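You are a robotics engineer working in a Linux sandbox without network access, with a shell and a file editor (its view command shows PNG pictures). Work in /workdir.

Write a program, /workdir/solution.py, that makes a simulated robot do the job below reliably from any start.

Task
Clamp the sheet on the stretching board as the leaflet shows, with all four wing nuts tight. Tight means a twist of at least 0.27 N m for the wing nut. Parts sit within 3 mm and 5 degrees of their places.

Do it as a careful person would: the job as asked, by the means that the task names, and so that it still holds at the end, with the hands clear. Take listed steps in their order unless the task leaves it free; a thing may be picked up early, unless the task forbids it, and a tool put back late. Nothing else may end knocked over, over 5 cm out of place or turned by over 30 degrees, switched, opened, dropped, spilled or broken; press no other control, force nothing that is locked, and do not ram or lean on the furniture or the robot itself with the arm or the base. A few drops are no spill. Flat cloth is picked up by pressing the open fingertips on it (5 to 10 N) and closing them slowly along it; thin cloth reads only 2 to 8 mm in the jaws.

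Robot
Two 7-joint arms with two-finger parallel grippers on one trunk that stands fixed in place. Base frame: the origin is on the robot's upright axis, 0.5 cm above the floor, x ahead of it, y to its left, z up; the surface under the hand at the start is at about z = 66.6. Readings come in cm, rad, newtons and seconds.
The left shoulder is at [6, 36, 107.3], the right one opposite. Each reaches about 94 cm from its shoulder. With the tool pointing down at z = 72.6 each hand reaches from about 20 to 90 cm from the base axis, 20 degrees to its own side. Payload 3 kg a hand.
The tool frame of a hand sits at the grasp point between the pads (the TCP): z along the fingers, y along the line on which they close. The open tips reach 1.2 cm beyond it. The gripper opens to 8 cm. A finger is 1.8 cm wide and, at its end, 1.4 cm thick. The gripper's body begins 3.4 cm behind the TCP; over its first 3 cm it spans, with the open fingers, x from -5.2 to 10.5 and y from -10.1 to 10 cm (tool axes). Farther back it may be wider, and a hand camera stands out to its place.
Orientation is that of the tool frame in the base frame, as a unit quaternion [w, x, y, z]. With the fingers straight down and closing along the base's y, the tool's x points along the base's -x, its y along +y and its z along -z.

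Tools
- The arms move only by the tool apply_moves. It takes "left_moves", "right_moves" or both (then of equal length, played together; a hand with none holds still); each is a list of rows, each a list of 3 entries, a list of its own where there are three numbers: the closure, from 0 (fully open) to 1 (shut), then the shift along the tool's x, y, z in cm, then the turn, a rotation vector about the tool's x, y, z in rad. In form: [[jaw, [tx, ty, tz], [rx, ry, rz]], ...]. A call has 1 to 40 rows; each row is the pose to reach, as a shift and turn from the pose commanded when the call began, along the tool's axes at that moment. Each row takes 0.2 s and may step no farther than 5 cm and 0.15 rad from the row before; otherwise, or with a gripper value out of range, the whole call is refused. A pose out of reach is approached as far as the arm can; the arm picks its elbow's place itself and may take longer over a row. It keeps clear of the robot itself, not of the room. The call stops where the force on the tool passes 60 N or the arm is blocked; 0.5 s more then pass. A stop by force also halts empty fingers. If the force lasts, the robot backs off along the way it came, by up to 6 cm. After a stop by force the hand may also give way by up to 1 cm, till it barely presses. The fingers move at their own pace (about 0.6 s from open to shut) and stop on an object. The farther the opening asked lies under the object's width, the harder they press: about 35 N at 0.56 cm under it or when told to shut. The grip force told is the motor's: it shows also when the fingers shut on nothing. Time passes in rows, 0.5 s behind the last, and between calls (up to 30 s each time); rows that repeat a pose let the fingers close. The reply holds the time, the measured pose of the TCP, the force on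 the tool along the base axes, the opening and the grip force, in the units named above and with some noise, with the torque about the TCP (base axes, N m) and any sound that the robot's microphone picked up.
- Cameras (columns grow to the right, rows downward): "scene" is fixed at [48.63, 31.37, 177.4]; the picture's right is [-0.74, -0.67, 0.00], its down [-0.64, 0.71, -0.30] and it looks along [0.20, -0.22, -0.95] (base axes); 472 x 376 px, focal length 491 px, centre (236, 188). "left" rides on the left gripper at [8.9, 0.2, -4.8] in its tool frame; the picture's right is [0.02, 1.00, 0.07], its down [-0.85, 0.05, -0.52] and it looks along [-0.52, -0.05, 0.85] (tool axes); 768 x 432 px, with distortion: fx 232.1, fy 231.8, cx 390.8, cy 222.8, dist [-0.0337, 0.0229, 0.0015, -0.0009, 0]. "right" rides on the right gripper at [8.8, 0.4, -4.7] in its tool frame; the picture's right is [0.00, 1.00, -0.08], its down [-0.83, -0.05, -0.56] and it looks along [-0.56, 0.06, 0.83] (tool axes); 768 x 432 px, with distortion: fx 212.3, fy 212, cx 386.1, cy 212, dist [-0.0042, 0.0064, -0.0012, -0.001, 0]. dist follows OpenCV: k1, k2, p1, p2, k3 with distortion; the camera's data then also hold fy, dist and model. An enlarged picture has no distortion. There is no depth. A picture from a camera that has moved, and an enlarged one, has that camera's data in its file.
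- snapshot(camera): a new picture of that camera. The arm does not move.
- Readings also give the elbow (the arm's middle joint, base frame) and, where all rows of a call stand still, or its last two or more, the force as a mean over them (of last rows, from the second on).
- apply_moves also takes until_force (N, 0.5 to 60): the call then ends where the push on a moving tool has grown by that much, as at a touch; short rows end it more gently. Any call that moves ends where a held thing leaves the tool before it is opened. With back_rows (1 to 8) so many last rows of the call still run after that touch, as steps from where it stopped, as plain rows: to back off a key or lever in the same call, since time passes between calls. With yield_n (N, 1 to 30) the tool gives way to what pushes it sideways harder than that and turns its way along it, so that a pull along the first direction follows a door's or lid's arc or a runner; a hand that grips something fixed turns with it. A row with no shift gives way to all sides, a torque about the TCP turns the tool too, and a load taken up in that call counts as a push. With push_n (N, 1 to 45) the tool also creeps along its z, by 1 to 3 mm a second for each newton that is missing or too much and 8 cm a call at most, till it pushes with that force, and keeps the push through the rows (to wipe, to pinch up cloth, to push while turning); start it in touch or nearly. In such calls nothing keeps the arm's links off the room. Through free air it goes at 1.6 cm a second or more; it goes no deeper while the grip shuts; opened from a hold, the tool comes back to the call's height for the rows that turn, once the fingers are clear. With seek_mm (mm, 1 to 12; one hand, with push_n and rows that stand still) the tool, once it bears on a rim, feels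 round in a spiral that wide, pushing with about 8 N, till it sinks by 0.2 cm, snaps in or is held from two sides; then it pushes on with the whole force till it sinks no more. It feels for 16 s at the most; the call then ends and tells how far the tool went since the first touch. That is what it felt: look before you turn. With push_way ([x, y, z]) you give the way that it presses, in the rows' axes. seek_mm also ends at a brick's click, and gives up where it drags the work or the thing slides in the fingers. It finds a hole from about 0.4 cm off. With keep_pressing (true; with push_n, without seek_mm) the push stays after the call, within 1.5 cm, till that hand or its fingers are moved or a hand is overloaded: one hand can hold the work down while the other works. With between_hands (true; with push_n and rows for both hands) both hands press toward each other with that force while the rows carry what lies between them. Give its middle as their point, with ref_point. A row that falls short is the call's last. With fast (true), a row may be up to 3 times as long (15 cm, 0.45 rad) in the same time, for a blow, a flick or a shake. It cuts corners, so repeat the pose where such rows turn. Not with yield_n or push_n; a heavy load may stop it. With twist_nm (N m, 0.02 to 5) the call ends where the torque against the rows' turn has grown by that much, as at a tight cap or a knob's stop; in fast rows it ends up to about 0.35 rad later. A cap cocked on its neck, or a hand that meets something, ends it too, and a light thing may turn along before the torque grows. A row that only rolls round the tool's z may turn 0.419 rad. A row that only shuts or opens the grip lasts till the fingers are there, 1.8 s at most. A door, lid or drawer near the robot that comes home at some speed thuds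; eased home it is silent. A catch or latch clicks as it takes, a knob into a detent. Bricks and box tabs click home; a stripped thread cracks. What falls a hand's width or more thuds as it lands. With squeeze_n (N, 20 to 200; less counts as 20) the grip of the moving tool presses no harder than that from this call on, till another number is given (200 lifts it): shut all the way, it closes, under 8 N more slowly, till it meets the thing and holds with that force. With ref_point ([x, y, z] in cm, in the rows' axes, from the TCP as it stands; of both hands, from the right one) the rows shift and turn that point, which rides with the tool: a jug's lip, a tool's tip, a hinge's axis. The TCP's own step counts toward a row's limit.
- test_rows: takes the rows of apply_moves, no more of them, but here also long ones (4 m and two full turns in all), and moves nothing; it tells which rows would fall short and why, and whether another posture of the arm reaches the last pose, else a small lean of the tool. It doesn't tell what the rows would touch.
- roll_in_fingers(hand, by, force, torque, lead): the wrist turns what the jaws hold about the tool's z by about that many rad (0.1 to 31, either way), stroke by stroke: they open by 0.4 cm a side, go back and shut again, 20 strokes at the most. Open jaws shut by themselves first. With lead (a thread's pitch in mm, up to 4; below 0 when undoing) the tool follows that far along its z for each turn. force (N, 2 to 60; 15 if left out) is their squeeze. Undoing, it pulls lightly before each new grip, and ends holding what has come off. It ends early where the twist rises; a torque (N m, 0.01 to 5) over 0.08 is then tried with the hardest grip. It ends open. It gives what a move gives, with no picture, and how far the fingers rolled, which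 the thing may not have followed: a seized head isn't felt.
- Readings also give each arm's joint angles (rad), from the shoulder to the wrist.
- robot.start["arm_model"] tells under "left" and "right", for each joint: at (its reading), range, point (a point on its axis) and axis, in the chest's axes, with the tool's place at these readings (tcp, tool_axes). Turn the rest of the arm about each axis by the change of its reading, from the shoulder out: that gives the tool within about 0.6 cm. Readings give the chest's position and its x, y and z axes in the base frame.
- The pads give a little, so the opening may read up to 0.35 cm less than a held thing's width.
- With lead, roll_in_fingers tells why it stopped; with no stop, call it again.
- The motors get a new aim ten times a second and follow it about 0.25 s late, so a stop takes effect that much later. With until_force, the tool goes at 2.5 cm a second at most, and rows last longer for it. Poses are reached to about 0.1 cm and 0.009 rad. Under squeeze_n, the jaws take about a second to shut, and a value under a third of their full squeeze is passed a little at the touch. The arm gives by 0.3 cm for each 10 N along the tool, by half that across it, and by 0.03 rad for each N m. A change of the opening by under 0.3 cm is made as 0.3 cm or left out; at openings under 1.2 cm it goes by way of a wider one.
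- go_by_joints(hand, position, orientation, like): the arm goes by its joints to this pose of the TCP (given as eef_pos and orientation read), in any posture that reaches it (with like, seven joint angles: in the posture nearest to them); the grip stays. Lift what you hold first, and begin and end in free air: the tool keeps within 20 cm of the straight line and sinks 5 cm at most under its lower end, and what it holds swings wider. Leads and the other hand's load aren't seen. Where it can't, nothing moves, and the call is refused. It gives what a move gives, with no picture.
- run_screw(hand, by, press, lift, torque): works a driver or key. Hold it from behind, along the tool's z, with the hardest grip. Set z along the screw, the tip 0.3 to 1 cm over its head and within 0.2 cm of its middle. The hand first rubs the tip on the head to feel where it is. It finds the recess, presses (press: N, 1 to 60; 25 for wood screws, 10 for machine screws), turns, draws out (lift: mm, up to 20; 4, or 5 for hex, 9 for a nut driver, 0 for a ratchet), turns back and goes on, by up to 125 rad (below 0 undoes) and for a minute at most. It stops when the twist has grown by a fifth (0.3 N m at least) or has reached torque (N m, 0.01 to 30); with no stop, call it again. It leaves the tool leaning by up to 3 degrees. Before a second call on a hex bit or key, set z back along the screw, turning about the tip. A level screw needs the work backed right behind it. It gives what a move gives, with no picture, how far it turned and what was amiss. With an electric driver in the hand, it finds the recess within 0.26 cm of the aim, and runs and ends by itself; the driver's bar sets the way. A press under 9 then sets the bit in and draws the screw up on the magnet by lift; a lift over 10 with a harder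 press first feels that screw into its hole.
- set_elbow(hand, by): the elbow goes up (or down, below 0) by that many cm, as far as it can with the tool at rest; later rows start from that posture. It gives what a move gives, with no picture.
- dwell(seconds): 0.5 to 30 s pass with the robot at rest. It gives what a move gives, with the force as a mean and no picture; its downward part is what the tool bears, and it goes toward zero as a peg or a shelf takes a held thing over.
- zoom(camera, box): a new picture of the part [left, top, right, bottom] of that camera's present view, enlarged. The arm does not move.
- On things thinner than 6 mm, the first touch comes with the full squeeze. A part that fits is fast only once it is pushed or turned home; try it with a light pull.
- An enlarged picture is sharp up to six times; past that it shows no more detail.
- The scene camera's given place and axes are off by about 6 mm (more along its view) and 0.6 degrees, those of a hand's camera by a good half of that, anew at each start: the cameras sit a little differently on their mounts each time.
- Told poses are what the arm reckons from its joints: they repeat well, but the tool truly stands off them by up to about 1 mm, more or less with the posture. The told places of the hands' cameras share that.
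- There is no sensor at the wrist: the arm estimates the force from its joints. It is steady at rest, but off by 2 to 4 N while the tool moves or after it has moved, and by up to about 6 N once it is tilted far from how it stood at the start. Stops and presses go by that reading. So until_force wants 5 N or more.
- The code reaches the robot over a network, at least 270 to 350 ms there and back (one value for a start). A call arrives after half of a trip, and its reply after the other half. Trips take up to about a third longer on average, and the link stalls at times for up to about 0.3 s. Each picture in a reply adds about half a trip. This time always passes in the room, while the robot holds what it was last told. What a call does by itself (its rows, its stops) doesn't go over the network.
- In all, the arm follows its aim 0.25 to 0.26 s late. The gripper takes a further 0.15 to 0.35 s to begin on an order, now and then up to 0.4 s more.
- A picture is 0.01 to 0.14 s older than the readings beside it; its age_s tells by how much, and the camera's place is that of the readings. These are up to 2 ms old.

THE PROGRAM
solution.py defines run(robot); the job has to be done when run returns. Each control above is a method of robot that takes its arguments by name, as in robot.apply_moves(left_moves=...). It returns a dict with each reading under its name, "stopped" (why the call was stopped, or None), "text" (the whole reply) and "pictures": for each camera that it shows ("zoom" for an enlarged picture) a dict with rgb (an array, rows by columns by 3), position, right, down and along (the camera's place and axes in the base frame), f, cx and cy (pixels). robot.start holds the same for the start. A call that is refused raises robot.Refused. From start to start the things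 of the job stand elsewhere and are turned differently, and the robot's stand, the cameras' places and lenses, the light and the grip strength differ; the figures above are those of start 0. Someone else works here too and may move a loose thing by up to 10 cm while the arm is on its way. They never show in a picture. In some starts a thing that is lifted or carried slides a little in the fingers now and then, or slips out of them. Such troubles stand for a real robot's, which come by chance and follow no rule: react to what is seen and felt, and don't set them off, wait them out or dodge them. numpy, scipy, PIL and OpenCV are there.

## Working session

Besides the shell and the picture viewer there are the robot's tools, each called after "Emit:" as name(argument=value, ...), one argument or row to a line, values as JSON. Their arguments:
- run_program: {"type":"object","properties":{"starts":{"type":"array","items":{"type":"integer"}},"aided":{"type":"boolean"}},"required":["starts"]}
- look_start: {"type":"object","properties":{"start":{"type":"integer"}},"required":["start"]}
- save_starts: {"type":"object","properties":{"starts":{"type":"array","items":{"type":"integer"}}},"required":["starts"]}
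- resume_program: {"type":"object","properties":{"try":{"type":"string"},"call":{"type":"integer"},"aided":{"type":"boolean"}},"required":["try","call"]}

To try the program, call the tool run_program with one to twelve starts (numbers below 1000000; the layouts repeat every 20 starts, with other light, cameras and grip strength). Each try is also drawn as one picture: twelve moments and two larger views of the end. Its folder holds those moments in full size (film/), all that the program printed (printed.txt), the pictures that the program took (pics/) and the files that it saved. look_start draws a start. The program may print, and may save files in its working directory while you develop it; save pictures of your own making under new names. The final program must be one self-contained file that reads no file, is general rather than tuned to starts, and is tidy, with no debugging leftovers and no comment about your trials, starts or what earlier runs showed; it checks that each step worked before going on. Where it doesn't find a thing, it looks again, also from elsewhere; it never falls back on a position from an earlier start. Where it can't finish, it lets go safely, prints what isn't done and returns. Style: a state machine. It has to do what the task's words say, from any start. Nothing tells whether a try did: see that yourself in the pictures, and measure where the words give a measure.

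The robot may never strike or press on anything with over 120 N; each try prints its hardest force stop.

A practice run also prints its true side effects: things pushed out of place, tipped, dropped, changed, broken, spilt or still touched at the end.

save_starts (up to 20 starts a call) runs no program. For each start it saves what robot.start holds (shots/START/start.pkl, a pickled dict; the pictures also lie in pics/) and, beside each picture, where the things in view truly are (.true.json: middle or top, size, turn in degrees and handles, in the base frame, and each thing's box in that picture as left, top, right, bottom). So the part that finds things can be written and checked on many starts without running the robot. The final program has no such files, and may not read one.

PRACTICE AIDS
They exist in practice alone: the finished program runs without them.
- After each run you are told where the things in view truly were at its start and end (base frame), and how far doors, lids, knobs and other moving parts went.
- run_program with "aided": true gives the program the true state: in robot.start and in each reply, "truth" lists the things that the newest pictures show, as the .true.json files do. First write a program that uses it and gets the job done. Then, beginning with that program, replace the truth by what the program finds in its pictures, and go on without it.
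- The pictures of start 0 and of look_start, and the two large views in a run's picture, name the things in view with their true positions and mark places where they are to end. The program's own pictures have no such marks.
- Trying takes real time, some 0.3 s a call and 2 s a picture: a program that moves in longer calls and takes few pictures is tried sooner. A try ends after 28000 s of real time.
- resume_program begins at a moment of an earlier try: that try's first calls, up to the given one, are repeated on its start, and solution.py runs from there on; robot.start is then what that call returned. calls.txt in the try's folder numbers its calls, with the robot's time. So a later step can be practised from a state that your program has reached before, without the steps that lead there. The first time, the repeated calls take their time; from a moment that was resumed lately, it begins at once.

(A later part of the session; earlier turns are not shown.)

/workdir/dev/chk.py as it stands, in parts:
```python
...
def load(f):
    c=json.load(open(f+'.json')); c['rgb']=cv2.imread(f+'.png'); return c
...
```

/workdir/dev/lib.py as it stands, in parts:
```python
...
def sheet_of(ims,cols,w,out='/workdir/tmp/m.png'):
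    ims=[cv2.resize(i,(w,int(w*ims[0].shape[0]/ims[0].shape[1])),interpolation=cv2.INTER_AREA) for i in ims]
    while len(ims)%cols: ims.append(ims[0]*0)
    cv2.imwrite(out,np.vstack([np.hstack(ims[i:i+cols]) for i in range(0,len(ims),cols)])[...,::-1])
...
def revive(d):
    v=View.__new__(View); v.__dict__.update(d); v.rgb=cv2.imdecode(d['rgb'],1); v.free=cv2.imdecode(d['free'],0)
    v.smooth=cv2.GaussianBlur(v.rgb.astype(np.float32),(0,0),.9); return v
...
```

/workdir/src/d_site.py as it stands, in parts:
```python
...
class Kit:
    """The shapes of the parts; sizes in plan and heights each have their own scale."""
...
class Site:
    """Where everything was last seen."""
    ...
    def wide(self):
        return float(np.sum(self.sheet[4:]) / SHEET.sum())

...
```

```bash
cd /workdir && cat src/h_job.py
```

```text
# ------------------------------------------------------------------ the job

TWIST = 0.65  # N m as the arm reckons it; its reading can be some 0.2 N m over the true twist
MAX_TROUBLES = 30


class Job:
    """The state machine: each state is a method that returns the next state, or None at the end."""

    def __init__(self, robot):
        self.rig = Rig(robot)
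        self.site = self.mover = self.planner = None
        self.first_views = []
        self.surveys = 0
        self.room = 0.0  # from the board's middle to the table's front edge
        self.board_home = None  # where the board stood, while it is drawn nearer
        self.stud_heights = []
        self.hand = "right"  # the hand at work
        self.part = self.grasp = self.held = None  # the part in question, how to take it, and how it sits in the hand
        self.seat = self.stud = self.tops = None  # where it goes, and the measured tops of the studs there

    def run(self):
        state, troubles = self.find_board, 0
        for _ in range(400):
            if state is None or troubles > MAX_TROUBLES:
                break
            try:
                state = state()
            except Trouble as trouble:
                print(f"{state.__name__}: {trouble}")
                state, troubles = self.recover, troubles + 1
        self.finish()

    # ---- getting to know the workplace

    def find_board(self):
        rig, sightings = self.rig, []
        heights = {hand: rig.pose(hand)[0][2] + 4 for hand in HANDS}
        outlooks = [(None, None)] + [(x, y) for y in (20, 36) for x in (42, 56)]
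        for x, y in outlooks:
            for camera in HANDS + ("scene",):
                if x is not None and camera in HANDS:
                    rig.move(camera, np.array([x, 5 + y * SIDE[camera], heights[camera]]), tool_axes(0, -0.25), hold=2, opening=0)
                view = rig.picture(camera)
                self.first_views.append(view)
                sheet = spot_sheet(view)
                if sheet is not None:
                    sightings.append((view, sheet))
            sheet = locate_sheet(sightings)
            if sheet is not None:
                self.site = Site(sheet)
                self.site.trays, self.site.screens = find_surroundings(self.first_views, self.site)
                self.mover = Mover(rig, self.site)
                self.planner = Planner(self.mover)
                return self.calibrate
        return None

    def calibrate(self):
        """Find how the hand cameras truly sit, from the sheet's rim and the hand's own pads."""
        rig, site = self.rig, self.site
        views, pads = {hand: [] for hand in HANDS}, {}
        for hand in HANDS:
            for yaw, pitch, roll, distance in ((0, -0.2, 0, 22), (1, 0.14, 0, 25), (0, 0.26, 0, 28), (-1, 0.14, 0, 25),
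                                               (0, 0.2, 0.35 * SIDE[hand], 21)):
                axes = tool_axes(site.ahead / 2 - 0.2 * SIDE[hand] + yaw, pitch, roll)
                views[hand].append(self.mover.look_at_sheet(hand, axes, distance))
            sheet, fixes, support = fit_mounts(views, pads, site.sheet, rig.fix, (2.0, 1.0, 0.6, 0.3))
            if np.median(support[hand]) < 0.8 or abs(np.log(sheet[4] / sheet[5] * SHEET[1] / SHEET[0])) > 0.04:
                raise Trouble("the sheet's rim doesn't show clearly")
            site.sheet = sheet
            rig.fix.update(fixes)
            axes = tool_axes(-0.3 * SIDE[hand])
            self.mover.travel(hand, within_reach(hand, site.middle + 4.8 * UP + 7 * axes[:, 0], axes), axes, opening=0, hold=3)
            place, axes = rig.pose(hand)
            view = rig.picture(hand, place + box([-1, 1], [-1.5, 1.5], [-1, 1.5]) @ axes.T)
            view.free[:] = 1
            pads[hand] = (view, *rig.tool_in(hand, view))
            site.sheet, fixes, _ = fit_mounts(views, pads, site.sheet, rig.fix, (0.5, 0.25, 0.1))
            rig.fix.update(fixes)
        site.kit = Kit(site.wide(), site.wide())
        self.measure_studs(hand, [max(range(4), key=lambda i: reach_left(hand, site.stud(i)))])
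        return self.survey

    def measure_studs(self, hand, studs, yaw=None):
        site = self.site
        self.tops = [self.mover.measure_stud(hand, index, yaw) for index in studs]
        self.stud_heights += [top[2] - site.sheet[2] for top in self.tops]
        site.kit = Kit(site.wide(), site.kit.high * np.median(self.stud_heights) / site.kit.studs[2])

    def survey(self):
        """Look over the whole table, each time from slightly different places."""
        site = self.site
        shift = heading(2.4 * self.surveys) * min(self.surveys, 2) * 2.5
        self.surveys += 1
        hands = sorted(HANDS, key=lambda hand: hand in self.mover.parked)
        views = [view for hand in hands for view in self.mover.survey_views(hand, shift)]
        self.mover.track_board(hands[1])
        trays, screens = find_surroundings(views, site)
        site.trays = trays
        site.screens.update(screens)
        self.room = room_in_front(views, site)
        site.loose = [bar for bar in find_bars(views, site)
                      if all(norm(bar.place - site.bar_in(seat).place) > 1.5 for seat in site.seated)]
        site.loose += [nut for nut in find_nuts(views, site)
                       if all(norm(flat(nut.place - site.stud(i))) > 1.8 for i in site.capped)]
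        return self.choose

    def choose(self):
        """Pick the next piece of work, in the leaflet's order."""
        site = self.site
        if self.board_home is None and self.shortfall(0.0) > 0:
            return self.draw_board
        seats = [seat for seat in SEATS if seat not in site.seated]
        if seats:
            return self.plan_bar([seat for seat in seats if seat[0] == seats[0][0]])
        if site.capped - site.tight:
            self.stud = min(site.capped - site.tight)
            return self.tighten
        if self.board_home is not None and self.shortfall(-norm(flat(self.board_home - site.middle))) <= 0:
            return self.return_board
        if len(site.tight) == 4:
            return None
        self.stud = min(set(range(4)) - site.tight, key=lambda i: reach_left(nearer_hand(site.stud(i)), site.stud(i)))
        if not site.nuts():
            raise Trouble("no loose wing nut is in sight")
        self.part = min(site.nuts(), key=lambda nut: norm(nut.place - site.stud(self.stud)) + norm(nut.place - site.middle)
                        + 25 * len(self.planner.failures_near(nut.place)))
        return self.plan_nut

    # ---- a board that stands too far away

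    def shortfall(self, drawn):
        """By how much the arms miss the farthest unfinished stud once the board is drawn that much nearer."""
        tops = [self.site.stud(i) - heading(self.site.ahead) * drawn for i in set(range(4)) - self.site.tight]
        return max([0.5 - reach_left(nearer_hand(top), top) for top in tops], default=0.0)

    def draw_board(self):
        site = self.site
        way = next((d for d in np.arange(2.0, 20.0, 0.5) if self.shortfall(d) < -1.5), 20.0)
        way = min(way, self.room - 5.0)
        if way < 1.0:
            raise Trouble("the far studs are out of reach, with no room to draw the board nearer")
        home = site.middle.copy()
        self.slide_board(-heading(site.ahead) * way)
        self.board_home = home
        return self.survey

    def return_board(self):
        self.slide_board(flat(self.board_home - self.site.middle))
        self.board_home = None
        return self.survey if len(self.site.tight) < 4 else None

    def slide_board(self, shift):
        """Slide the board along the table, each hand holding one of its near studs."""
        rig, site, mover = self.rig, self.site, self.mover
        mover.track_board(self.hand)
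        goal = site.middle + shift
        near = sorted((site.stud(i) for i in range(4)), key=lambda top: top @ heading(site.ahead))[:2]
        grips = dict(zip(HANDS, sorted(near, key=lambda top: -top[1])))
        for hand in sorted(HANDS, key=lambda hand: hand in mover.parked):
            axes = tool_axes(site.ahead - SIDE[hand] * np.pi / 2)
            mover.fly(hand, grips[hand] + UP * (TIP + 1.5), axes, opening=2.5)
        for hand, top in grips.items():
            if rig.touch_down(hand, top[2] + TIP - 0.7 * site.kit.high, force=10):
                raise Trouble("something is in the way beside a stud")
        rig.play({hand: [(1.0, STILL, STILL)] * 2 for hand in HANDS}, squeeze_n=200)
        count = int(norm(shift) / 0.6) + 1
        stopped = rig.play({hand: [(1.0, rig.pose(hand)[1].T @ shift * (i + 1) / count, STILL) for i in range(count)]
                            for hand in HANDS})
        rig.play({hand: [(closure(2.5), -UP * rise, STILL) for rise in (0, 0, 2, 4, 6)] for hand in HANDS})
        site.sheet[:2] += np.mean([rig.pose(hand)[0] - top for hand, top in grips.items()], axis=0)[:2]
        mover.track_board(self.hand)
        if norm(site.middle - goal) > 1.5:
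            raise Trouble(f"the board didn't come along ({stopped})")

    # ---- taking and putting down

    def take(self, squeeze):
        """Carry out self.grasp on self.part, after a last look at it."""
        rig, site, grasp = self.rig, self.site, self.grasp
        hand = self.hand = grasp.hand
        self.mover.travel(hand, grasp.place + 4 * UP, grasp.axes, opening=grasp.opening, hold=2)
        view = rig.picture(hand, corners(site.kit.block(self.part)._replace(half=site.kit.size[self.part.kind] / 2 + 0.8)))
        seen, support = fit_part([view], site.kit, self.part, [0.1, 0.1, 0.1, 0.01, 0.01, 0.01], (0.3, 0.15))
        if (support[0] < 0.4 or norm(seen.place - self.part.place) > 0.5) and len(self.planner.failures_near(grasp.place)) < 2:
            self.planner.failed.append(grasp)
            raise Trouble(f"the {self.part.kind} part is no longer where it was seen")
        rig.go(hand, grasp.place + 2 * UP, grasp.axes, step=1.0)
        rig.touch_down(hand, grasp.place[2], force=8)
        if rig.pose(hand)[0][2] > grasp.place[2] + 0.35:
            self.planner.failed.append(grasp)
            raise Trouble("a finger came down on something")
        if rig.set_jaws(hand, 0.0, squeeze_n=squeeze) < 0.2:
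            self.planner.failed.append(grasp)
            raise Trouble("the jaws closed on nothing")
        self.held = relative(self.part, *rig.pose(hand))
        site.replace(self.part, None)
        rig.go(hand, grasp.place + 3 * UP, step=1.0)

    def let_go(self):
        rig = self.rig
        rig.set_jaws(self.hand, rig.width(self.hand) + 1.3)
        self.held = None
        rig.go(self.hand, rig.pose(self.hand)[0] + 4 * UP, step=1.5, within=2.0)

    def put_down(self):
        """Rest the held part on the board, to be taken afresh from there."""
        rig, hand = self.rig, self.hand
        place, axes = self.planner.put_down(hand, self.held)
        self.mover.travel(hand, place + 4 * UP, axes, held=self.held)
        rig.go(hand, place + 1.2 * UP, axes, step=1.0)
        rig.touch_down(hand, place[2] - 0.1, step=0.15)
        part = absolute(self.held, *rig.pose(hand))
        self.let_go()
        self.site.replace(None, part)
        return self.choose if part.kind == "nut" else self.survey

    # ---- the bars

    def plan_bar(self, seats):
        site, planner = self.site, self.planner
        pairs = [(bar, seat) for bar in site.loose for seat in seats if bar.kind == seat[0]]
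        if not pairs:
            raise Trouble(f"no loose {seats[0][0]} bar is in sight")
        pairs.sort(key=lambda pair: norm(pair[0].place - site.bar_in(pair[1]).place))
        for (self.part, self.seat), second in itertools.product(pairs, (False, True)):
            hand = OTHER[nearer_hand(self.part.place)] if second else nearer_hand(self.part.place)
            seating = planner.seating(self.seat, hand)
            if seating and (not second or norm(self.part.place - site.middle) < 15):
                self.grasp = planner.bar_grasp(self.part, hand, seating[1])
                if self.grasp:
                    self.stud = seating[0]
                    return self.fetch_bar
        self.part = pairs[0][0]
        length = site.kit.size[self.part.kind][0]
        self.grasp = planner.bar_grasp(self.part, nearer_hand(self.part.place), length * np.array([0.5, 0.35, 0.65, 0.2, 0.8]),
                                       (0.0, -0.25, 0.3, 0.55, 0.7))
        return self.relay_bar if self.grasp else self.part_bars

    def relay_bar(self):
        """Bring a bar that can't be seated in one go to the middle of the board."""
        self.take(200)
        return self.put_down

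    def part_bars(self):
        """Push the bar away from its neighbour with the edge of the shut fingertips, to make room for a finger."""
        rig, kit, bar = self.rig, self.site.kit, self.part
        hand = self.hand = nearer_hand(bar.place)
        others = [part for part in self.site.loose if part.kind != "nut" and part is not bar]
        other = min(others, key=lambda part: norm(part.place - bar.place), default=None)
        if other is None or abs((bar.place - other.place) @ other.axes[:, 1]) > kit.bar_width + 3:
            raise Trouble(f"there is no way to take hold of a {bar.kind} bar")
        away = unit(flat(bar.axes[:, 1])) * np.sign((bar.place - other.place) @ bar.axes[:, 1])
        gap = abs((bar.place - other.place) @ other.axes[:, 1]) - kit.bar_width
        axes = tool_axes(bearing(away), 0.6)
        if not can_reach(hand, bar.place, axes):
            axes = tool_axes(bearing(-away), 0.6)
        edge = bar.place - away * (kit.bar_width + gap) / 2 + UP * kit.bar_height
        place = edge - axes @ [-0.9, 0, TIP]
        self.mover.travel(hand, place + 1.5 * UP, axes, opening=0.0)
        rig.touch_down(hand, place[2] - 0.6)
        rig.move(hand, rig.pose(hand)[0] + away * (3.0 - gap), step=0.3, until_force=15)
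        rig.go(hand, rig.pose(hand)[0] + 4 * UP, within=2.0)
        return self.survey

    def fetch_bar(self):
        site, hand = self.site, self.grasp.hand
        self.mover.track_board(hand)
        self.measure_studs(hand, self.stud, bearing(site.stud(self.stud[1]) - site.stud(self.stud[0])))
        self.take(200)
        if abs(self.rig.width(hand) - site.kit.bar_width) > 0.5:
            raise Trouble("the bar sits askew in the jaws")
        if self.held.axes[0, 0] > 0:
            self.held = end_for_end(self.held)
        return self.seat_bar

    def see_held_bar(self, spread, slides=(0.0,)):
        """Measure how the bar sits in the jaws; gives where it is."""
        rig, hand = self.rig, self.hand
        place, axes = rig.pose(hand)
        view = rig.picture(hand, place + box([0, 10], [-2, 2], [0, 1]) @ axes.T)
        tool = rig.tool_in(hand, view)
        guesses = [absolute(self.held._replace(place=self.held.place + [slide, 0, 0]), *tool) for slide in slides]
        fits = [fit_part([view], self.site.kit, guess, spread, (0.4, 0.15, 0.06, 0.03), pivot=tool[0]) for guess in guesses]
        bar, support = max(fits, key=lambda fit: fit[1][0] - 0.03 * norm(fit[0].place - guesses[0].place))
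        if support[0] < 0.4:
            raise Trouble("the bar doesn't show in the jaws")
        self.held = relative(bar, *tool)
        return bar

    def seat_bar(self):
        """Lower the bar over both studs; an end that lands on its stud is tried again a little to the side."""
        rig, site, kit, hand = self.rig, self.site, self.site.kit, self.hand
        near, far = self.tops
        lap = kit.bar_height / 2 if self.held.kind == "long" else 0.0
        top = (near[2] + far[2]) / 2
        along = unit(flat(far - near))
        across = np.cross(UP, along)
        both = iter([(0, 0), (0.15, 0), (-0.15, 0), (0, 0.15), (0, -0.15), (0.3, 0), (-0.3, 0), (0.15, 0.15), (-0.15, -0.15)])
        single = iter([0.14, -0.28, 0.42, -0.56, 0.7, -0.84])
        common, sideways, measure = (0, 0), np.zeros(2), True
        while True:
            ends = [at_height(end, top - lap) + along * common[0] + across * (common[1] + s) for end, s in zip(self.tops, sideways)]
            middle, axes = np.mean(ends, axis=0), turn(UP * bearing(ends[1] - ends[0]))
            if measure:
                over_sheet = middle + 1.8 * UP + 2.5 * along + 5 * unit(flat(site.middle - middle))
                place, tool = tool_for(self.held, over_sheet + UP * lap, axes)
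                self.mover.travel(hand, within_reach(hand, place, tool), tool, held=self.held, hold=2)
                self.see_held_bar([0.5, 0.1, 0.2, 0.01, 0.05, 0.02], (0.0, -0.7, 0.7, -1.4, 1.4))
                rig.go(hand, *tool_for(self.held, middle + (1.0 + lap) * UP, axes))
            place, tool = tool_for(self.held, middle, axes)
            rig.go(hand, place + 0.4 * UP, tool, within=0.05, hold=1, step=0.5)
            rig.touch_down(hand, place[2] - 0.6, force=8, step=0.08)
            bar = self.see_held_bar([0.03, 0.01, 0.05, 0.003, 0.05, 0.002])
            sunk = np.array([end[2] - (bar.place + bar.axes[:, 0] * ((end - middle) @ along))[2] > 0.3 for end in ends])
            if sunk.all():
                break
            rig.go(hand, rig.pose(hand)[0] + (1.6 + lap) * UP, step=0.4)
            change = next(single if sunk.any() else both, None)
            if change is None:
                raise Trouble("the bar's holes don't find the studs")
            measure = change == (0, 0)
            if sunk.any():
                sideways[~sunk] += change
            else:
                common = change
        rest = place[2] - (top - lap - site.sheet[2])
        for force in (8, 14, 20):
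            rig.touch_down(hand, rest - 0.15, force=force, step=0.15)
            if rig.pose(hand)[0][2] < rest + 0.2:
                break
        self.let_go()
        return self.check_bar

    def check_bar(self):
        site = self.site
        site.seated.add(self.seat)
        try:
            view = self.mover.track_board(self.hand)
            wanted = site.bar_in(self.seat)
            bar, support = fit_part([view], site.kit, wanted, [0.05, 0.3, 0.3, 0.005, 0.05, 0.05], (0.5, 0.25, 0.12))
            if support[0] < 0.5 or np.abs(np.vstack(site.kit.shape(bar)) - np.vstack(site.kit.shape(wanted))).max() > 0.5:
                raise Trouble("the bar doesn't lie in its place")
        except Trouble:
            site.seated.discard(self.seat)
            raise
        return self.choose

    # ---- the wing nuts

    def plan_nut(self):
        """Take the nut: to its stud if it stands upright for the right hand, else to be stood up on the sheet."""
        site, wanted = self.site, nearer_hand(self.site.stud(self.stud))
        point = at_height(site.kit.middle(self.part), site.level(self.part.place) + 0.7)
        nut = self.mover.measure_nut(wanted if norm(point - site.middle) < 9 else nearer_hand(point), point)
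        site.replace(self.part, nut)
        if nut is None:
            raise Trouble("no wing nut is where one was seen")
        self.part, self.grasp = nut, self.planner.nut_grasp(nut, wanted)
        if self.grasp is None:
            self.planner.failed.append(Grasp(wanted, nut.place, np.eye(3), 0.0, 0.0))
            raise Trouble("there is no way to take hold of a wing nut")
        held = relative(nut, self.grasp.place, self.grasp.axes)
        ready = (nut.axes[2, 2] > 0.97 and held.axes[2, 2] < -0.99 and abs(held.axes[1, 0]) > 0.9
                 and can_reach(self.grasp.hand, site.stud(self.stud), FINGERS_DOWN, 0.0))
        if ready:
            self.mover.track_board(self.grasp.hand)
            self.measure_studs(self.grasp.hand, [self.stud])
        self.take(200 if ready else 25)
        return self.start_nut if ready else self.put_down

    def start_nut(self):
        """Feel the nut onto the stud and give it its first half turn."""
        rig, kit, hand, top = self.rig, self.site.kit, self.hand, self.tops[0]
        axes = tool_axes(self.planner.stroke_start(hand, top))
        place = top - axes @ (self.held.place * [0.5, 0, 1])
        self.mover.travel(hand, place + 1.5 * UP, axes, held=self.held, hold=2)
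        view = rig.picture(hand, top + box([-2.2, 2.2], [-2.2, 2.2], [1, 3.5]))
        expected = absolute(self.held, *rig.tool_in(hand, view))
        nut, support = fit_part([view], kit, expected, [0.2, 0.1, 0.05, 0.2, 0.02, 0.1], (0.3, 0.15, 0.06), strength=leaving_brass)
        if abs(rig.width(hand) - kit.span) > 0.4 or support[0] < 0.5 or norm(nut.place - expected.place) > 0.35 or nut.axes[2, 2] < 0.985:
            return self.put_down
        rig.go(hand, place + 0.3 * UP, axes, step=0.5, within=0.1)
        rig.play({hand: [(1.0, STILL, STILL)] * 4}, push_n=8, seek_mm=4)
        if not 0.22 < place[2] - rig.pose(hand)[0][2] < 0.85:
            rig.go(hand, rig.pose(hand)[0] + 2.5 * UP, step=0.5, within=2.0)
            raise Trouble("the nut didn't go onto the stud")
        self.held = None
        self.site.capped.add(self.stud)
        rig.spin(hand, np.pi, 0.3, push_n=6, twist_nm=0.45)
        self.let_go()
        return self.tighten

    def see_nut_on_stud(self):
        site = self.site
        top = site.stud(self.stud)
        nut = self.mover.measure_nut(self.hand, top + 0.2 * UP)
        if nut is None or norm(flat(nut.place - top)) > 1.0 or nut.axes[2, 2] < 0.95:
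            site.capped.discard(self.stud)
            raise Trouble("the nut doesn't sit on its stud")
        return nut

    def tighten(self):
        """Turn the nut by its hub, half a turn at a time, till the twist stops the hand twice in a row."""
        rig, site, kit = self.rig, self.site, self.site.kit
        hand = self.hand = self.hand if can_reach(self.hand, site.stud(self.stud), FINGERS_DOWN, 0.0) else OTHER[self.hand]
        nut, bar_top = self.see_nut_on_stud(), site.sheet[2] + kit.bar_height
        place, opening = at_height(nut.place, bar_top + TIP + 0.35), kit.span + 1.1
        start = self.planner.stroke_start(hand, place)
        axes = tool_axes(start - (start - bearing(nut.axes[:, 0])) % np.pi)
        self.mover.travel(hand, place + 3.5 * UP, axes, opening=opening)
        rig.go(hand, place + 0.8 * UP, axes, step=1.0, within=0.1)
        if rig.touch_down(hand, place[2], force=8):
            rig.go(hand, rig.pose(hand)[0] + 0.35 * UP)
        end = rig.yaw(hand) - (bearing(nut.axes[:, 0]) - start) % np.pi
        rig.set_jaws(hand, 0.0, squeeze_n=200)
        stops = 0
        for _ in range(36):
            if not 0.6 < rig.width(hand) / kit.wide < 1.9:
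                raise Trouble("the jaws aren't on the nut's hub")
            before = rig.yaw(hand)
            stopped = rig.spin(hand, max(before - end, 0.3), 0.08 if stops else 0.25, twist_nm=TWIST)
            if stopped and "torque" not in stopped:
                raise Trouble(stopped)
            stops = 0 if not stopped else stops + 1 if before - rig.yaw(hand) < 0.3 else 1
            if stops == 2:
                break
            if not stopped:
                back = [(closure(opening), STILL, -UP * np.pi * i / 8) for i in range(9)]
                rig.play({hand: back[:1] + back + [(1.0, *back[-1][1:])] * 2})
        else:
            raise Trouble("the nut turns without getting tight")
        self.let_go()
        if self.see_nut_on_stud().place[2] > bar_top + 0.3:
            raise Trouble("the nut is stuck above the bar")
        site.tight.add(self.stud)
        return self.choose

    # ---- when something goes wrong, and at the end

    def recover(self):
        """Free the hands, then look at everything again."""
        rig = self.rig
        if self.held is not None and rig.width(self.hand) > 0.2:
            try:
                self.put_down()
            except Trouble:
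                rig.touch_down(self.hand, self.site.table + TIP, force=8, step=0.4)
        self.held = None
        for hand in HANDS:
            if self.site is not None and rig.pose(hand)[0][2] < self.site.table + 10:
                rig.set_jaws(hand, max(rig.width(hand) + 1.0, 2.5) if rig.jaw[hand] == 1.0 else rig.width(hand))
                rig.move(hand, at_height(rig.pose(hand)[0], self.site.table + 11), step=1.5)
        return self.survey if self.stud_heights else self.find_board

    def finish(self):
        if self.site is None:
            print("Not done: the stretching board wasn't found.")
            return
        for step in [self.recover] + [lambda hand=hand: self.mover.park(hand) for hand in HANDS]:
            try:
                step()
            except Trouble as trouble:
                print(f"While taking the hands away: {trouble}")
        bars, nuts = 4 - len(self.site.seated), 4 - len(self.site.tight)
        if bars or nuts:
            print(f"Not done: {bars} bars are not in place and {nuts} wing nuts are not tight.")
        elif self.board_home is not None:
            print("The sheet is clamped, but the board is not back in its place.")
        else:
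            print("Done: all four bars are in place and all four wing nuts are tight.")


def run(robot):
    Job(robot).run()
```

```bash
cd /workdir && cat dev/tail.py dev/lib.py dev/t3.py dev/truth.py dev/mont.py
```

```text
# ======== development logging (not part of the final program)
import pickle, time, traceback
np.set_printoptions(precision=2, suppress=True, linewidth=200)
_F = None; _J = None; _PICS = []
def L(*a):
    print('%6.1f #%d' % (_J.rig.now['clock'], _J.rig.calls), *a, file=_F); _F.flush()
def _truth(P, names=('nut', 'bar')):
    T = [t for t in _J.rig.now.get('truth', []) if t['name'].endswith(names)]
    if not T: return ''
    t = min(T, key=lambda t: norm(np.array(t['centre']) - P)); return 'TRUE %s y%s t%s' % (t['centre'], t['yaw'], t['tilt'])
def _fmt(v):
    if isinstance(v, Part): return '%s%s x%s z%s' % (v.kind, v.place, v.axes[:, 0], v.axes[:, 2])
    if isinstance(v, Grasp): return 'grasp %s %s yaw %.2f pitch %.2f open %.1f cost %.2f' % (v.hand, v.place, bearing(-v.axes[:, 0]), np.arcsin(v.axes[2, 0]), v.opening, v.cost)
    if isinstance(v, Block): return 'B%s' % v.middle
    if isinstance(v, dict): return str({k: _fmt(x) for k, x in v.items()})
    if isinstance(v, (list, tuple)): return '(' + ', '.join(_fmt(x) for x in v) + ')'
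    if isinstance(v, np.ndarray) and v.shape == (3, 3): return 'yaw %.2f pitch %.2f' % (bearing(-v[:, 0]), np.arcsin(v[2, 0]))
    if isinstance(v, float): return '%.2f' % v
    return getattr(v, '__name__', str(v))
def _spy(owner, name, extra=None):
    f = owner[name] if isinstance(owner, dict) else getattr(owner, name)
    def g(*a, **k):
        try: r = f(*a, **k)
        except Trouble as e: L('  !!', name, e); raise
        L('  ' * (owner is not Job), name, '->', _fmt(r) if not isinstance(r, View) else '', extra(r, a) if extra else ''); return r
    g.__name__ = name
    owner.__setitem__(name, g) if isinstance(owner, dict) else setattr(owner, name, g)
_call = Rig.call; Rig.calls = 0
def _c(self, control, **k):
    self.calls += 1; r = _call(self, control, **k)
    if control == 'apply_moves' and (r['stopped'] or set(k) & {'until_force', 'twist_nm', 'push_n', 'squeeze_n'}):
        h = 'left' if 'left_moves' in k else 'right'
        L('     ', h[0], {a: b for a, b in k.items() if 'moves' not in a}, r[h + '_eef_pos'], 'yaw %.2f' % self.yaw(h), 'F', r[h + '_force'], 'Mz', r[h + '_moment'][2], 'w', r[h + '_gripper_width'], (r['stopped'] or '')[:80])
    if control == 'test_rows' and any('fall short' in a for a in r): L('     test', [str(b)[:150] for a, b in r.items() if 'fall short' in a])
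    for line in r.get('text', '').split('\n'):
        if control == 'apply_moves' and not line.startswith(('left_', 'right_', 'chest', 'clock', 'stopped', 'left joints', 'right joints')): L('     TEXT', line[:160])
    return r
Rig.call = _c
_pic = Rig.picture
def _p(self, camera, around=None):
    v = _pic(self, camera, around); d = dict(v.__dict__); del d['smooth']
    d['rgb'] = cv2.imencode('.jpg', d['rgb'], [cv2.IMWRITE_JPEG_QUALITY, 97, cv2.IMWRITE_JPEG_SAMPLING_FACTOR, cv2.IMWRITE_JPEG_SAMPLING_FACTOR_444])[1]; d['free'] = cv2.imencode('.png', d['free'])[1]
    s = _J.site
    _PICS.append(dict(call=self.calls, by=[f.name for f in traceback.extract_stack()[:-1] if f.name not in ('g', 'run')][-4:], camera=camera, view=d, truth=self.now.get('truth'),
                      sheet=None if s is None else s.sheet.copy(), high=None if s is None else s.kit.high, seated=None if s is None else set(s.seated), held=None if _J.held is None else tuple(_J.held), pose=self.pose(camera) if camera in HANDS else None))
    return v
Rig.picture = _p
for n in 'find_board calibrate survey choose draw_board return_board put_down relay_bar part_bars fetch_bar seat_bar check_bar plan_nut start_nut tighten recover'.split(): _spy(Job, n)
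_spy(Job, 'see_held_bar', lambda r, a: _truth(r.place, 'bar') + ' HELD ' + _fmt(_J.held))
_spy(Mover, 'measure_stud', lambda r, a: 'off %s kz %.3f' % (r - _J.site.stud(a[2]), _J.site.kit.high))
_spy(Mover, 'measure_nut', lambda r, a: _truth(a[2], 'nut'))
for n in 'bar_grasp nut_grasp put_down'.split(): _spy(Planner, n)
for n in 'find_surroundings room_in_front'.split(): _spy(globals(), n)
_spy(globals(), 'fit_board', lambda r, a: _truth(0, 'board'))
_fp = fit_part
def fit_part(views, kit, part, *a, **k):
    r = _fp(views, kit, part, *a, **k); by = traceback.extract_stack()[-2].name
    if by in ('take', 'check_bar', 'start_nut'): L('   fit in', by, 'shift', r[0].place - part.place, 'turn', turn_vector(r[0].axes @ part.axes.T), 'sup', np.array(r[1]), _truth(part.place))
    return r
_sv = Job.survey
def survey(self):
    r = _sv(self); L('   loose', [(p.kind, np.round(p.place, 1).tolist()) for p in self.site.loose], 'table %.2f' % self.site.table); return r
Job.survey = survey
MAX_TROUBLES = 8
def run(robot):
    global _F, _J
    _F = open('log.txt', 'w'); _J = Job(robot)
    try: _J.run()
    finally: pickle.dump(_PICS, open('views.pkl', 'wb'))
import glob,pickle,sys,time
for f in sorted(glob.glob('/workdir/src/[a-y]*.py')): exec(compile(open(f).read(),f,'exec'))
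np.set_printoptions(precision=3,suppress=True,linewidth=170)
def Rq(q): return Rotation.from_quat([q[1],q[2],q[3],q[0]]).as_matrix()
def draw(view,parts,col=(0,255,0),im=None):
    im=view.rgb.copy() if im is None else im
    w,n=outline(view,parts,3.0)
    for u in view.project(w@np.vstack(parts)):
        if abs(u).max()<5000: cv2.circle(im,tuple(np.round(u).astype(int)),1 if view.focal[0]>500 else 0,col,-1)
    return im
def sheet_of(ims,cols,w,out='/workdir/tmp/m.png'):
    ims=[cv2.resize(i,(w,int(w*ims[0].shape[0]/ims[0].shape[1])),interpolation=cv2.INTER_AREA) for i in ims]
    while len(ims)%cols: ims.append(ims[0]*0)
    cv2.imwrite(out,np.vstack([np.hstack(ims[i:i+cols]) for i in range(0,len(ims),cols)])[...,::-1])
def crop(view,im,P,half):
    u=view.project(P); r=half*view.px_per_cm(P)
    return cv2.warpAffine(im,np.array([[150/r,0,150-u[0]*150/r],[0,150/r,150-u[1]*150/r]]),(300,300))
def revive(d):
    v=View.__new__(View); v.__dict__.update(d); v.rgb=cv2.imdecode(d['rgb'],1); v.free=cv2.imdecode(d['free'],0)
    v.smooth=cv2.GaussianBlur(v.rgb.astype(np.float32),(0,0),.9); return v
def load_log(s,run='01[5-6]'):
    log,sheet,fix=pickle.load(open(glob.glob(f'/workdir/runs/{run}_start{s}/log.pkl')[-1],'rb')); out=[]; T={}
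    for tag,h,d,tr,pose in log:
        v=revive(d); v.correct(fix[h]); out.append((tag,h,v,pose))
        for t in tr:
            if 'centre' in t: T[t['name'],tuple(t['centre'])]=t
    b=[t for t in T.values() if 'board' in t['name']][0]; k=b['size'][0]/26.4; kz=b['size'][2]/4.1
    site=Site(np.r_[b['centre'][:2],b['foot_top_z'][0]+1.75*kz,np.radians(b['yaw']),SHEET*k]); site.kit=Kit(k,kz)
    return out,site,list(T.values())
import sys,json; sys.path.insert(0,'/workdir/dev')
from lib import *
ims=[]
for s in map(int,sys.argv[1:]):
    L,site,T=load_log(s); vs=[v for tag,h,v,p in L if tag=='survey']; kit=site.kit
    t0=time.time(); trays,scr=find_surroundings(vs,site); site.trays=trays; t1=time.time(); bars=find_bars(vs,site); t2=time.time(); nuts=find_nuts(vs,site); t3=time.time()
    def err(name,P):
        t=min([t for t in T if t['name'].endswith(name)],key=lambda t:norm(flat(np.array(t['centre'])-P))); return t,np.array(t['centre'])-P
    o=f'{s} t %.1f %.1f %.1f trays'%(t1-t0,t2-t1,t3-t2)
    for x in trays: t,e=err('tray',x); o+=' %.2f/%.0f'%(norm(e[:2]),np.degrees(wrap(x[2]-np.radians(t['yaw']+90),np.pi)))
    o+=' bars'
    for b in bars: t,e=err(b.kind+' clamp bar',kit.middle(b)); o+=' %s%.2f/%.2f'%(b.kind[0],norm(e[:2]),e[2])
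    o+=' nuts '+' '.join('%.1f'%norm(err('wing nut',n.place)[1][:2]) for n in nuts)
    if 'leaflet' in scr:
        b=scr['leaflet']; foot=b.middle-b.axes@(b.half*[1,0,1]); t,e=err('stretcher leaflet',foot); n=unit(flat(b.axes[:,0])); o+=' leaf %.1f %.1f %.0f'%(e@n-t['size'][1]/2,e@b.axes[:,1],np.degrees(wrap(bearing(n)-np.radians(t['yaw']+90))))
    print(o,[(n,round(norm(flat(b.middle-site.middle))-5)) for n,b in scr.items() if n!='leaflet'])
    plan=Plan(at_height(site.middle,site.table+.6),70,5); im=np.zeros(plan.points.shape,'f4'); best=np.zeros(im.shape[:2])
    for v in vs:
        c,seen=plan.lay_out(v); w=seen/np.linalg.norm(plan.points-v.place,axis=2); im[w>best]=c[w>best]; best=np.maximum(w,best)
    im=im.astype('u1'); px=lambda P:np.round((np.array(P)-plan.points[0,0])[...,1::-1]*5).astype('i4')
    for b in scr.values(): cv2.polylines(im,[cv2.convexHull(px(corners(b)))],True,(255,0,0))
    for n in nuts: cv2.circle(im,tuple(px(n.place)),14,(0,0,255))
    ims.append(im[::-1,::-1][170:-190])
sheet_of(ims,3,600)
import json,pickle,numpy as np
def things(i):
    seen={}
    for c in ['scene','left','right']:
        for t in json.load(open(f'/workdir/shots/{i}/pics/000_{c}.true.json'))['things']:
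            seen[(t['name'],tuple(t.get('centre',[])))]=t
    return [seen[k] for k in sorted(seen)]
import sys,cv2,numpy as np
# mont.py out cols width files...
out,cols,w=sys.argv[1],int(sys.argv[2]),int(sys.argv[3])
ims=[]
for f in sys.argv[4:]:
    im=cv2.imread(f); im=cv2.resize(im,(w,int(im.shape[0]*w/im.shape[1])),interpolation=cv2.INTER_AREA)
    cv2.putText(im,f.split('/')[-1][:-4],(3,14),0,.5,(0,0,255),1); ims.append(im)
h=max(i.shape[0] for i in ims)
ims=[np.pad(i,((0,h-i.shape[0]),(0,0),(0,0))) for i in ims]
while len(ims)%cols: ims.append(np.zeros_like(ims[0]))
cv2.imwrite(out,np.vstack([np.hstack(ims[i:i+cols]) for i in range(0,len(ims),cols)]))
```

```bash
cd /workdir && cut -c1-260 runs/016_start107/log.txt | head -40; echo; cut -c1-260 runs/016_start118/log.txt | head -50
```

```text
   0.0 #3    find_surroundings -> (([48.94 31.95  0.01], [ 46.17 -26.16   0.13]), {'leaflet': 'B[79.09  4.66 75.68]', 'wall 1': 'B[ 65.61  66.76 113.65]'}) 
   0.0 #3  find_board -> calibrate 
  73.2 #33    measure_stud -> [40.81 -4.69 68.29] off [ 0.04 -0.06 -0.28] kz 1.033
  73.2 #33  calibrate -> survey 
  83.3 #36      TEXT right hand out of reach, approached as far as the arm can: row 6 (row 6: joint 4 at its end (1 is at the shoulder); short by 0.4 cm and 0.0 rad)
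 108.6 #49      TEXT left hand out of reach, approached as far as the arm can: row 6 (row 6: joint 5, 6 at its end (1 is at the shoulder); short by 1.1 cm and 0.035 rad)
 113.5 #52    fit_board -> ([50.71  5.94  1.44], 1.00) TRUE [50.7, 5.9, 66.4] y83.0 t0
 113.5 #52    find_surroundings -> (([49.1  31.89  0.02], [ 43.97 -25.9    0.09]), {'leaflet': 'B[78.36  4.36 76.25]', 'wall 1': 'B[ 75.69  64.91 114.57]'}) 
 113.5 #52    room_in_front -> 12.28 
 113.5 #52  survey -> choose 
 113.5 #52    loose [('nut', [56.1, -27.7, 65.0]), ('nut', [61.1, 31.1, 65.0]), ('nut', [49.4, -38.8, 64.6])] table 64.57
 113.5 #52   !! choose no loose short bar is in sight
 113.5 #52  recover -> survey 
 126.7 #57      TEXT left hand out of reach, approached as far as the arm can: row 4 (row 4: joint 1, 3 at its end (1 is at the shoulder); short by 3.3 cm and 0.017 rad)
 127.8 #58      TEXT left hand out of reach, approached as far as the arm can: row 1 (row 1: joint 1, 3 at its end (1 is at the shoulder); short by 2.1 cm and 0.017 rad)
 129.1 #59      TEXT left hand out of reach, approached as far as the arm can: row 1 (row 1: joint 1, 3 at its end (1 is at the shoulder); short by 2.1 cm and 0.017 rad)
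 136.9 #62      TEXT left hand out of reach, approached as far as the arm can: row 6 (row 6: joint 3, 5 at its end (1 is at the shoulder); short by 2.9 cm and 0.07 rad)
 138.5 #64      TEXT left hand out of reach, approached as far as the arm can: row 2 (row 2: joint 3, 5 at its end (1 is at the shoulder); short by 1.0 cm and 0.035 rad)
 139.5 #65      TEXT left hand out of reach, approached as far as the arm can: row 1 (row 1: joint 3, 5 at its end (1 is at the shoulder); short by 1.1 cm and 0.035 rad)
 140.6 #66      TEXT left hand out of reach, approached as far as the arm can: row 1 (row 1: joint 3, 5 at its end (1 is at the shoulder); short by 1.1 cm and 0.035 rad)
 141.6 #67      TEXT left hand out of reach, approached as far as the arm can: row 1 (row 1: joint 3, 5 at its end (1 is at the shoulder); short by 1.0 cm and 0.035 rad)
 141.6 #67   !! survey the left hand fell short by 16.2 cm
 141.6 #67  recover -> survey 
 142.8 #68      TEXT left hand out of reach, approached as far as the arm can: row 2 (row 2: joint 3, 5 at its end (1 is at the shoulder); short by 1.2 cm and 0.035 rad)
 143.8 #69      TEXT left hand out of reach, approached as far as the arm can: row 1 (row 1: joint 3, 5 at its end (1 is at the shoulder); short by 1.1 cm and 0.035 rad)
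 144.8 #70      TEXT left hand out of reach, approached as far as the arm can: row 1 (row 1: joint 3, 5 at its end (1 is at the shoulder); short by 2.1 cm and 0.035 rad)
 145.8 #71      TEXT left hand out of reach, approached as far as the arm can: row 1 (row 1: joint 3, 5 at its end (1 is at the shoulder); short by 1.9 cm and 0.035 rad)
 145.8 #71   !! survey the left hand fell short by 7.3 cm
 145.8 #71  recover -> survey 
 147.0 #72      TEXT left hand out of reach, approached as far as the arm can: row 2 (row 2: joint 3, 5 at its end (1 is at the shoulder); short by 1.3 cm and 0.035 rad)
 148.0 #73      TEXT left hand out of reach, approached as far as the arm can: row 1 (row 1: joint 3, 5 at its end (1 is at the shoulder); short by 2.0 cm and 0.035 rad)
 149.0 #74      TEXT left hand out of reach, approached as far as the arm can: row 1 (row 1: joint 3, 5 at its end (1 is at the shoulder); short by 2.4 cm and 0.035 rad)
 150.0 #75      TEXT left hand out of reach, approached as far as the arm can: row 1 (row 1: joint 3, 5 at its end (1 is at the shoulder); short by 2.2 cm and 0.035 rad)
 150.0 #75   !! survey the left hand fell short by 11.6 cm
 150.0 #75  recover -> survey 
 151.2 #76      TEXT left hand out of reach, approached as far as the arm can: row 2 (row 2: joint 3, 5 at its end (1 is at the shoulder); short by 2.0 cm and 0.07 rad)
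 156.5 #80      TEXT left hand out of reach, approached as far as the arm can: row 2 (row 2: joint 3, 4 at its end (1 is at the shoulder); short by 3.2 cm and 0.017 rad)
 157.5 #81      TEXT left hand out of reach, approached as far as the arm can: row 1 (row 1: joint 3, 4 at its end (1 is at the shoulder); short by 1.1 cm and 0.0 rad)
 162.7 #84      TEXT left hand out of reach, approached as far as the arm can: row 6 (row 6: joint 3, 5 at its end (1 is at the shoulder); short by 1.2 cm and 0.052 rad)
 164.8 #86      TEXT left hand out of reach, approached as far as the arm can: row 4 (row 4: joint 3, 5 at its end (1 is at the shoulder); short by 3.4 cm and 0.07 rad)

   0.0 #3    find_surroundings -> (([53.02 23.17 -0.2 ], [ 55.62 -36.13   0.07]), {'leaflet': 'B[83.83 -2.09 91.37]', 'wall 1': 'B[ 76.32  63.52 128.81]'}) 
   0.0 #3  find_board -> calibrate 
  73.0 #33    measure_stud -> [ 42.34 -17.92  82.98] off [-0.06  0.09  0.18] kz 1.122
  73.0 #33  calibrate -> survey 
 110.3 #52    fit_board -> ([53.72 -7.06  1.39], 1.00) TRUE [53.7, -7.0, 80.5] y79.0 t0
 110.3 #52    find_surroundings -> (([53.38 27.52 -0.2 ], [ 55.57 -36.46   0.08]), {'leaflet': 'B[84.53 -1.66 90.77]', 'wall 1': 'B[ 73.92  63.93 128.09]'}) 
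 110.3 #52    room_in_front -> 13.17 
 110.3 #52  survey -> choose 
 110.3 #52    loose [('nut', [57.5, 38.4, 78.1]), ('nut', [63.9, -40.8, 78.7]), ('nut', [70.8, -30.4, 78.7]), ('nut', [69.8, -42.6, 78.7]), ('nut', [49.4, 38.2, 78.7]), ('nut', [56.6, 9.9, 78.1])] table 78.09
 110.3 #52   !! choose no loose short bar is in sight
 110.3 #52  recover -> survey 
 150.1 #71    fit_board -> ([53.71 -7.07  1.39], 1.00) TRUE [53.7, -7.0, 80.5] y79.0 t0
 150.1 #71    find_surroundings -> (([53.27 27.09 -0.19], [ 55.6  -36.42   0.08]), {'leaflet': 'B[84.53 -1.66 90.77]', 'wall 1': 'B[ 73.91  63.92 128.09]'}) 
 150.1 #71    room_in_front -> 13.17 
 150.1 #71  survey -> choose 
 150.1 #71    loose [('short', [54.6, 22.7, 78.7]), ('nut', [70.0, -42.5, 78.7]), ('nut', [57.5, 38.4, 78.1]), ('nut', [63.9, -40.8, 78.7]), ('nut', [49.6, 38.5, 78.1]), ('nut', [70.3, -30.3, 78.7]), ('nut', [57.1, 9.5, 78.1]), ('nut', [54.3, 10.4, 78.1])] tab
 150.1 #72    bar_grasp -> grasp left [52.16 23.17 80.17] yaw -0.20 pitch 0.00 open 3.9 cost -0.09 
 150.1 #72  choose -> fetch_bar 
 163.5 #75    fit_board -> ([53.71 -7.03  1.39], 1.00) TRUE [53.7, -7.0, 80.5] y79.0 t0
 170.4 #79    measure_stud -> [47.1   7.24 83.06] off [ 0.06 -0.    0.08] kz 1.199
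 176.8 #83    measure_stud -> [64.96  3.9  83.09] off [-0.06 -0.03  0.11] kz 1.199
 181.6 #85    fit in take shift [0.2  0.12 0.01] turn [0.01 0.   0.  ] sup [1.] TRUE [54.8, 22.7, 79.5] y-11.0 t0
 186.3 #87       l {'until_force': 8} [52.19, 23.14, 80.23] yaw -0.19 F [0.9, -0.7, -0.6] Mz -0.02 w 3.95 
 187.9 #88       l {'squeeze_n': 200} [52.19, 23.15, 80.23] yaw -0.19 F [0.9, -0.8, -0.1] Mz -0.03 w 2.62 
 189.3 #89  fetch_bar -> seat_bar 
 193.3 #91  see_held_bar -> short[57.73  0.16 84.74] x[ 0.98 -0.18 -0.01] z[ 0.01 -0.01  1.  ] TRUE [57.6, 0.1, 85.7] y-11.0 t1 HELD short[-2.66  0.01  1.66] x[-1.    0.01  0.01] z[-0.01  0.01 -1.  ]
 202.3 #96       l {'until_force': 8} [53.45, 6.08, 84.14] yaw -0.20 F [1.8, -1.3, -1.3] Mz 0.01 w 2.62 
 202.3 #97  see_held_bar -> short[56.06  5.57 82.49] x[ 0.98 -0.19  0.  ] z[-0.  0.  1.] TRUE [56.0, 5.5, 83.5] y-11.0 t1 HELD short[-2.65  0.01  1.69] x[-1.    0.01  0.02] z[-0.02  0.01 -1.  ]
 207.0 #98       l {'until_force': 8} [53.46, 6.11, 81.76] yaw -0.20 F [3.6, -3.9, 2.4] Mz 0.17 w 2.62 
 210.4 #100  seat_bar -> check_bar 
 214.4 #102    fit_board -> ([53.7  -6.99  1.39], 0.98) TRUE [53.7, -7.0, 80.5] y79.0 t0
 214.4 #102    fit in check_bar shift [ 0.25  0.26 -0.49] turn [-0.01 -0.01 -0.02] sup [0.96] TRUE [56.0, 5.6, 81.0] y-11.0 t0
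 214.4 #102   !! check_bar the bar doesn't lie in its place
 214.4 #102  recover -> survey 
 252.7 #121    fit_board -> ([53.52 -7.89  1.39], 0.82) TRUE [53.7, -7.0, 80.5] y79.0 t0
 252.7 #121    find_surroundings -> (([53.31 27.41 -0.19], [ 55.57 -36.38   0.08]), {'leaflet': 'B[84.84 -1.48 90.71]', 'wall 1': 'B[ 77.22  64.1  128.03]'}) 
 252.7 #121    room_in_front -> 13.17 
 252.7 #121  survey -> choose 
 252.7 #121    loose [('nut', [57.4, 38.4, 78.0]), ('nut', [69.9, -42.5, 78.7]), ('nut', [63.7, -40.7, 78.7]), ('nut', [49.6, 38.4, 78.7]), ('nut', [57.1, -33.2, 78.7])] table 78.03
 252.7 #121   !! choose no loose short bar is in sight
 252.7 #121  recover -> survey 
 292.5 #140    fit_board -> ([53.66 -7.03  1.39], 0.87) TRUE [53.7, -7.0, 80.5] y79.0 t0
 292.5 #140    find_surroundings -> (([55.19 22.29 -0.17]), {'leaflet': 'B[84.47 -1.64 90.71]', 'wall 1': 'B[ 81.37  64.46 128.03]'}) 
 292.5 #140    room_in_front -> 13.17 
 292.5 #140  survey -> choose 
 292.5 #140    loose [('long', [77.6, -66.3, 78.1]), ('nut', [57.5, 38.3, 78.0]), ('nut', [69.8, -42.5, 78.0]), ('nut', [63.7, -40.7, 78.0]), ('nut', [70.4, -30.2, 78.0]), ('nut', [50.3, 38.7, 78.0]), ('nut', [58.3, 15.2, 78.7]), ('nut', [59.5, 6.0, 80.2])] ta
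 292.5 #140   !! choose no loose short bar is in sight
 292.5 #140  recover -> survey 
 321.7 #154      TEXT right hand out of reach, approached as far as the arm can: row 2 (row 2: joint 2, 4 at its end (1 is at the shoulder); short by 3.2 cm and 0.0 rad)
 332.4 #160    fit_board -> ([53.53 -7.88  1.39], 0.81) TRUE [53.7, -7.0, 80.5] y79.0 t0
```

```bash
cd /workdir && cat >> dev/lib.py <<'EOF'
def load_views(run):
    P=pickle.load(open(glob.glob(f'/workdir/runs/{run}/views.pkl')[-1],'rb')); return P
def site_of(p):
    site=Site(p['sheet'].copy()); site.kit=Kit(site.wide(),p['high']); site.seated=set(p['seated']); return site
def truths(P):
    T={}
    for p in P:
        for t in p['truth'] or []:
            if 'centre' in t: T[t['name'],tuple(t['centre'])]=t
    return list(T.values())
EOF
cat > /tmp/v.py <<'EOF'
import sys; sys.path.insert(0,'/workdir/dev')
from lib import *
ims=[]
for r in ('016_start107','016_start118'):
    P=load_views(r); S=[p for p in P if 'survey_views' in p['by']][:8]
    ims+=[revive(p['view']).rgb for p in S]
sheet_of(ims,4,480)
EOF
python3 /tmp/v.py
```

```text
(no output)
```

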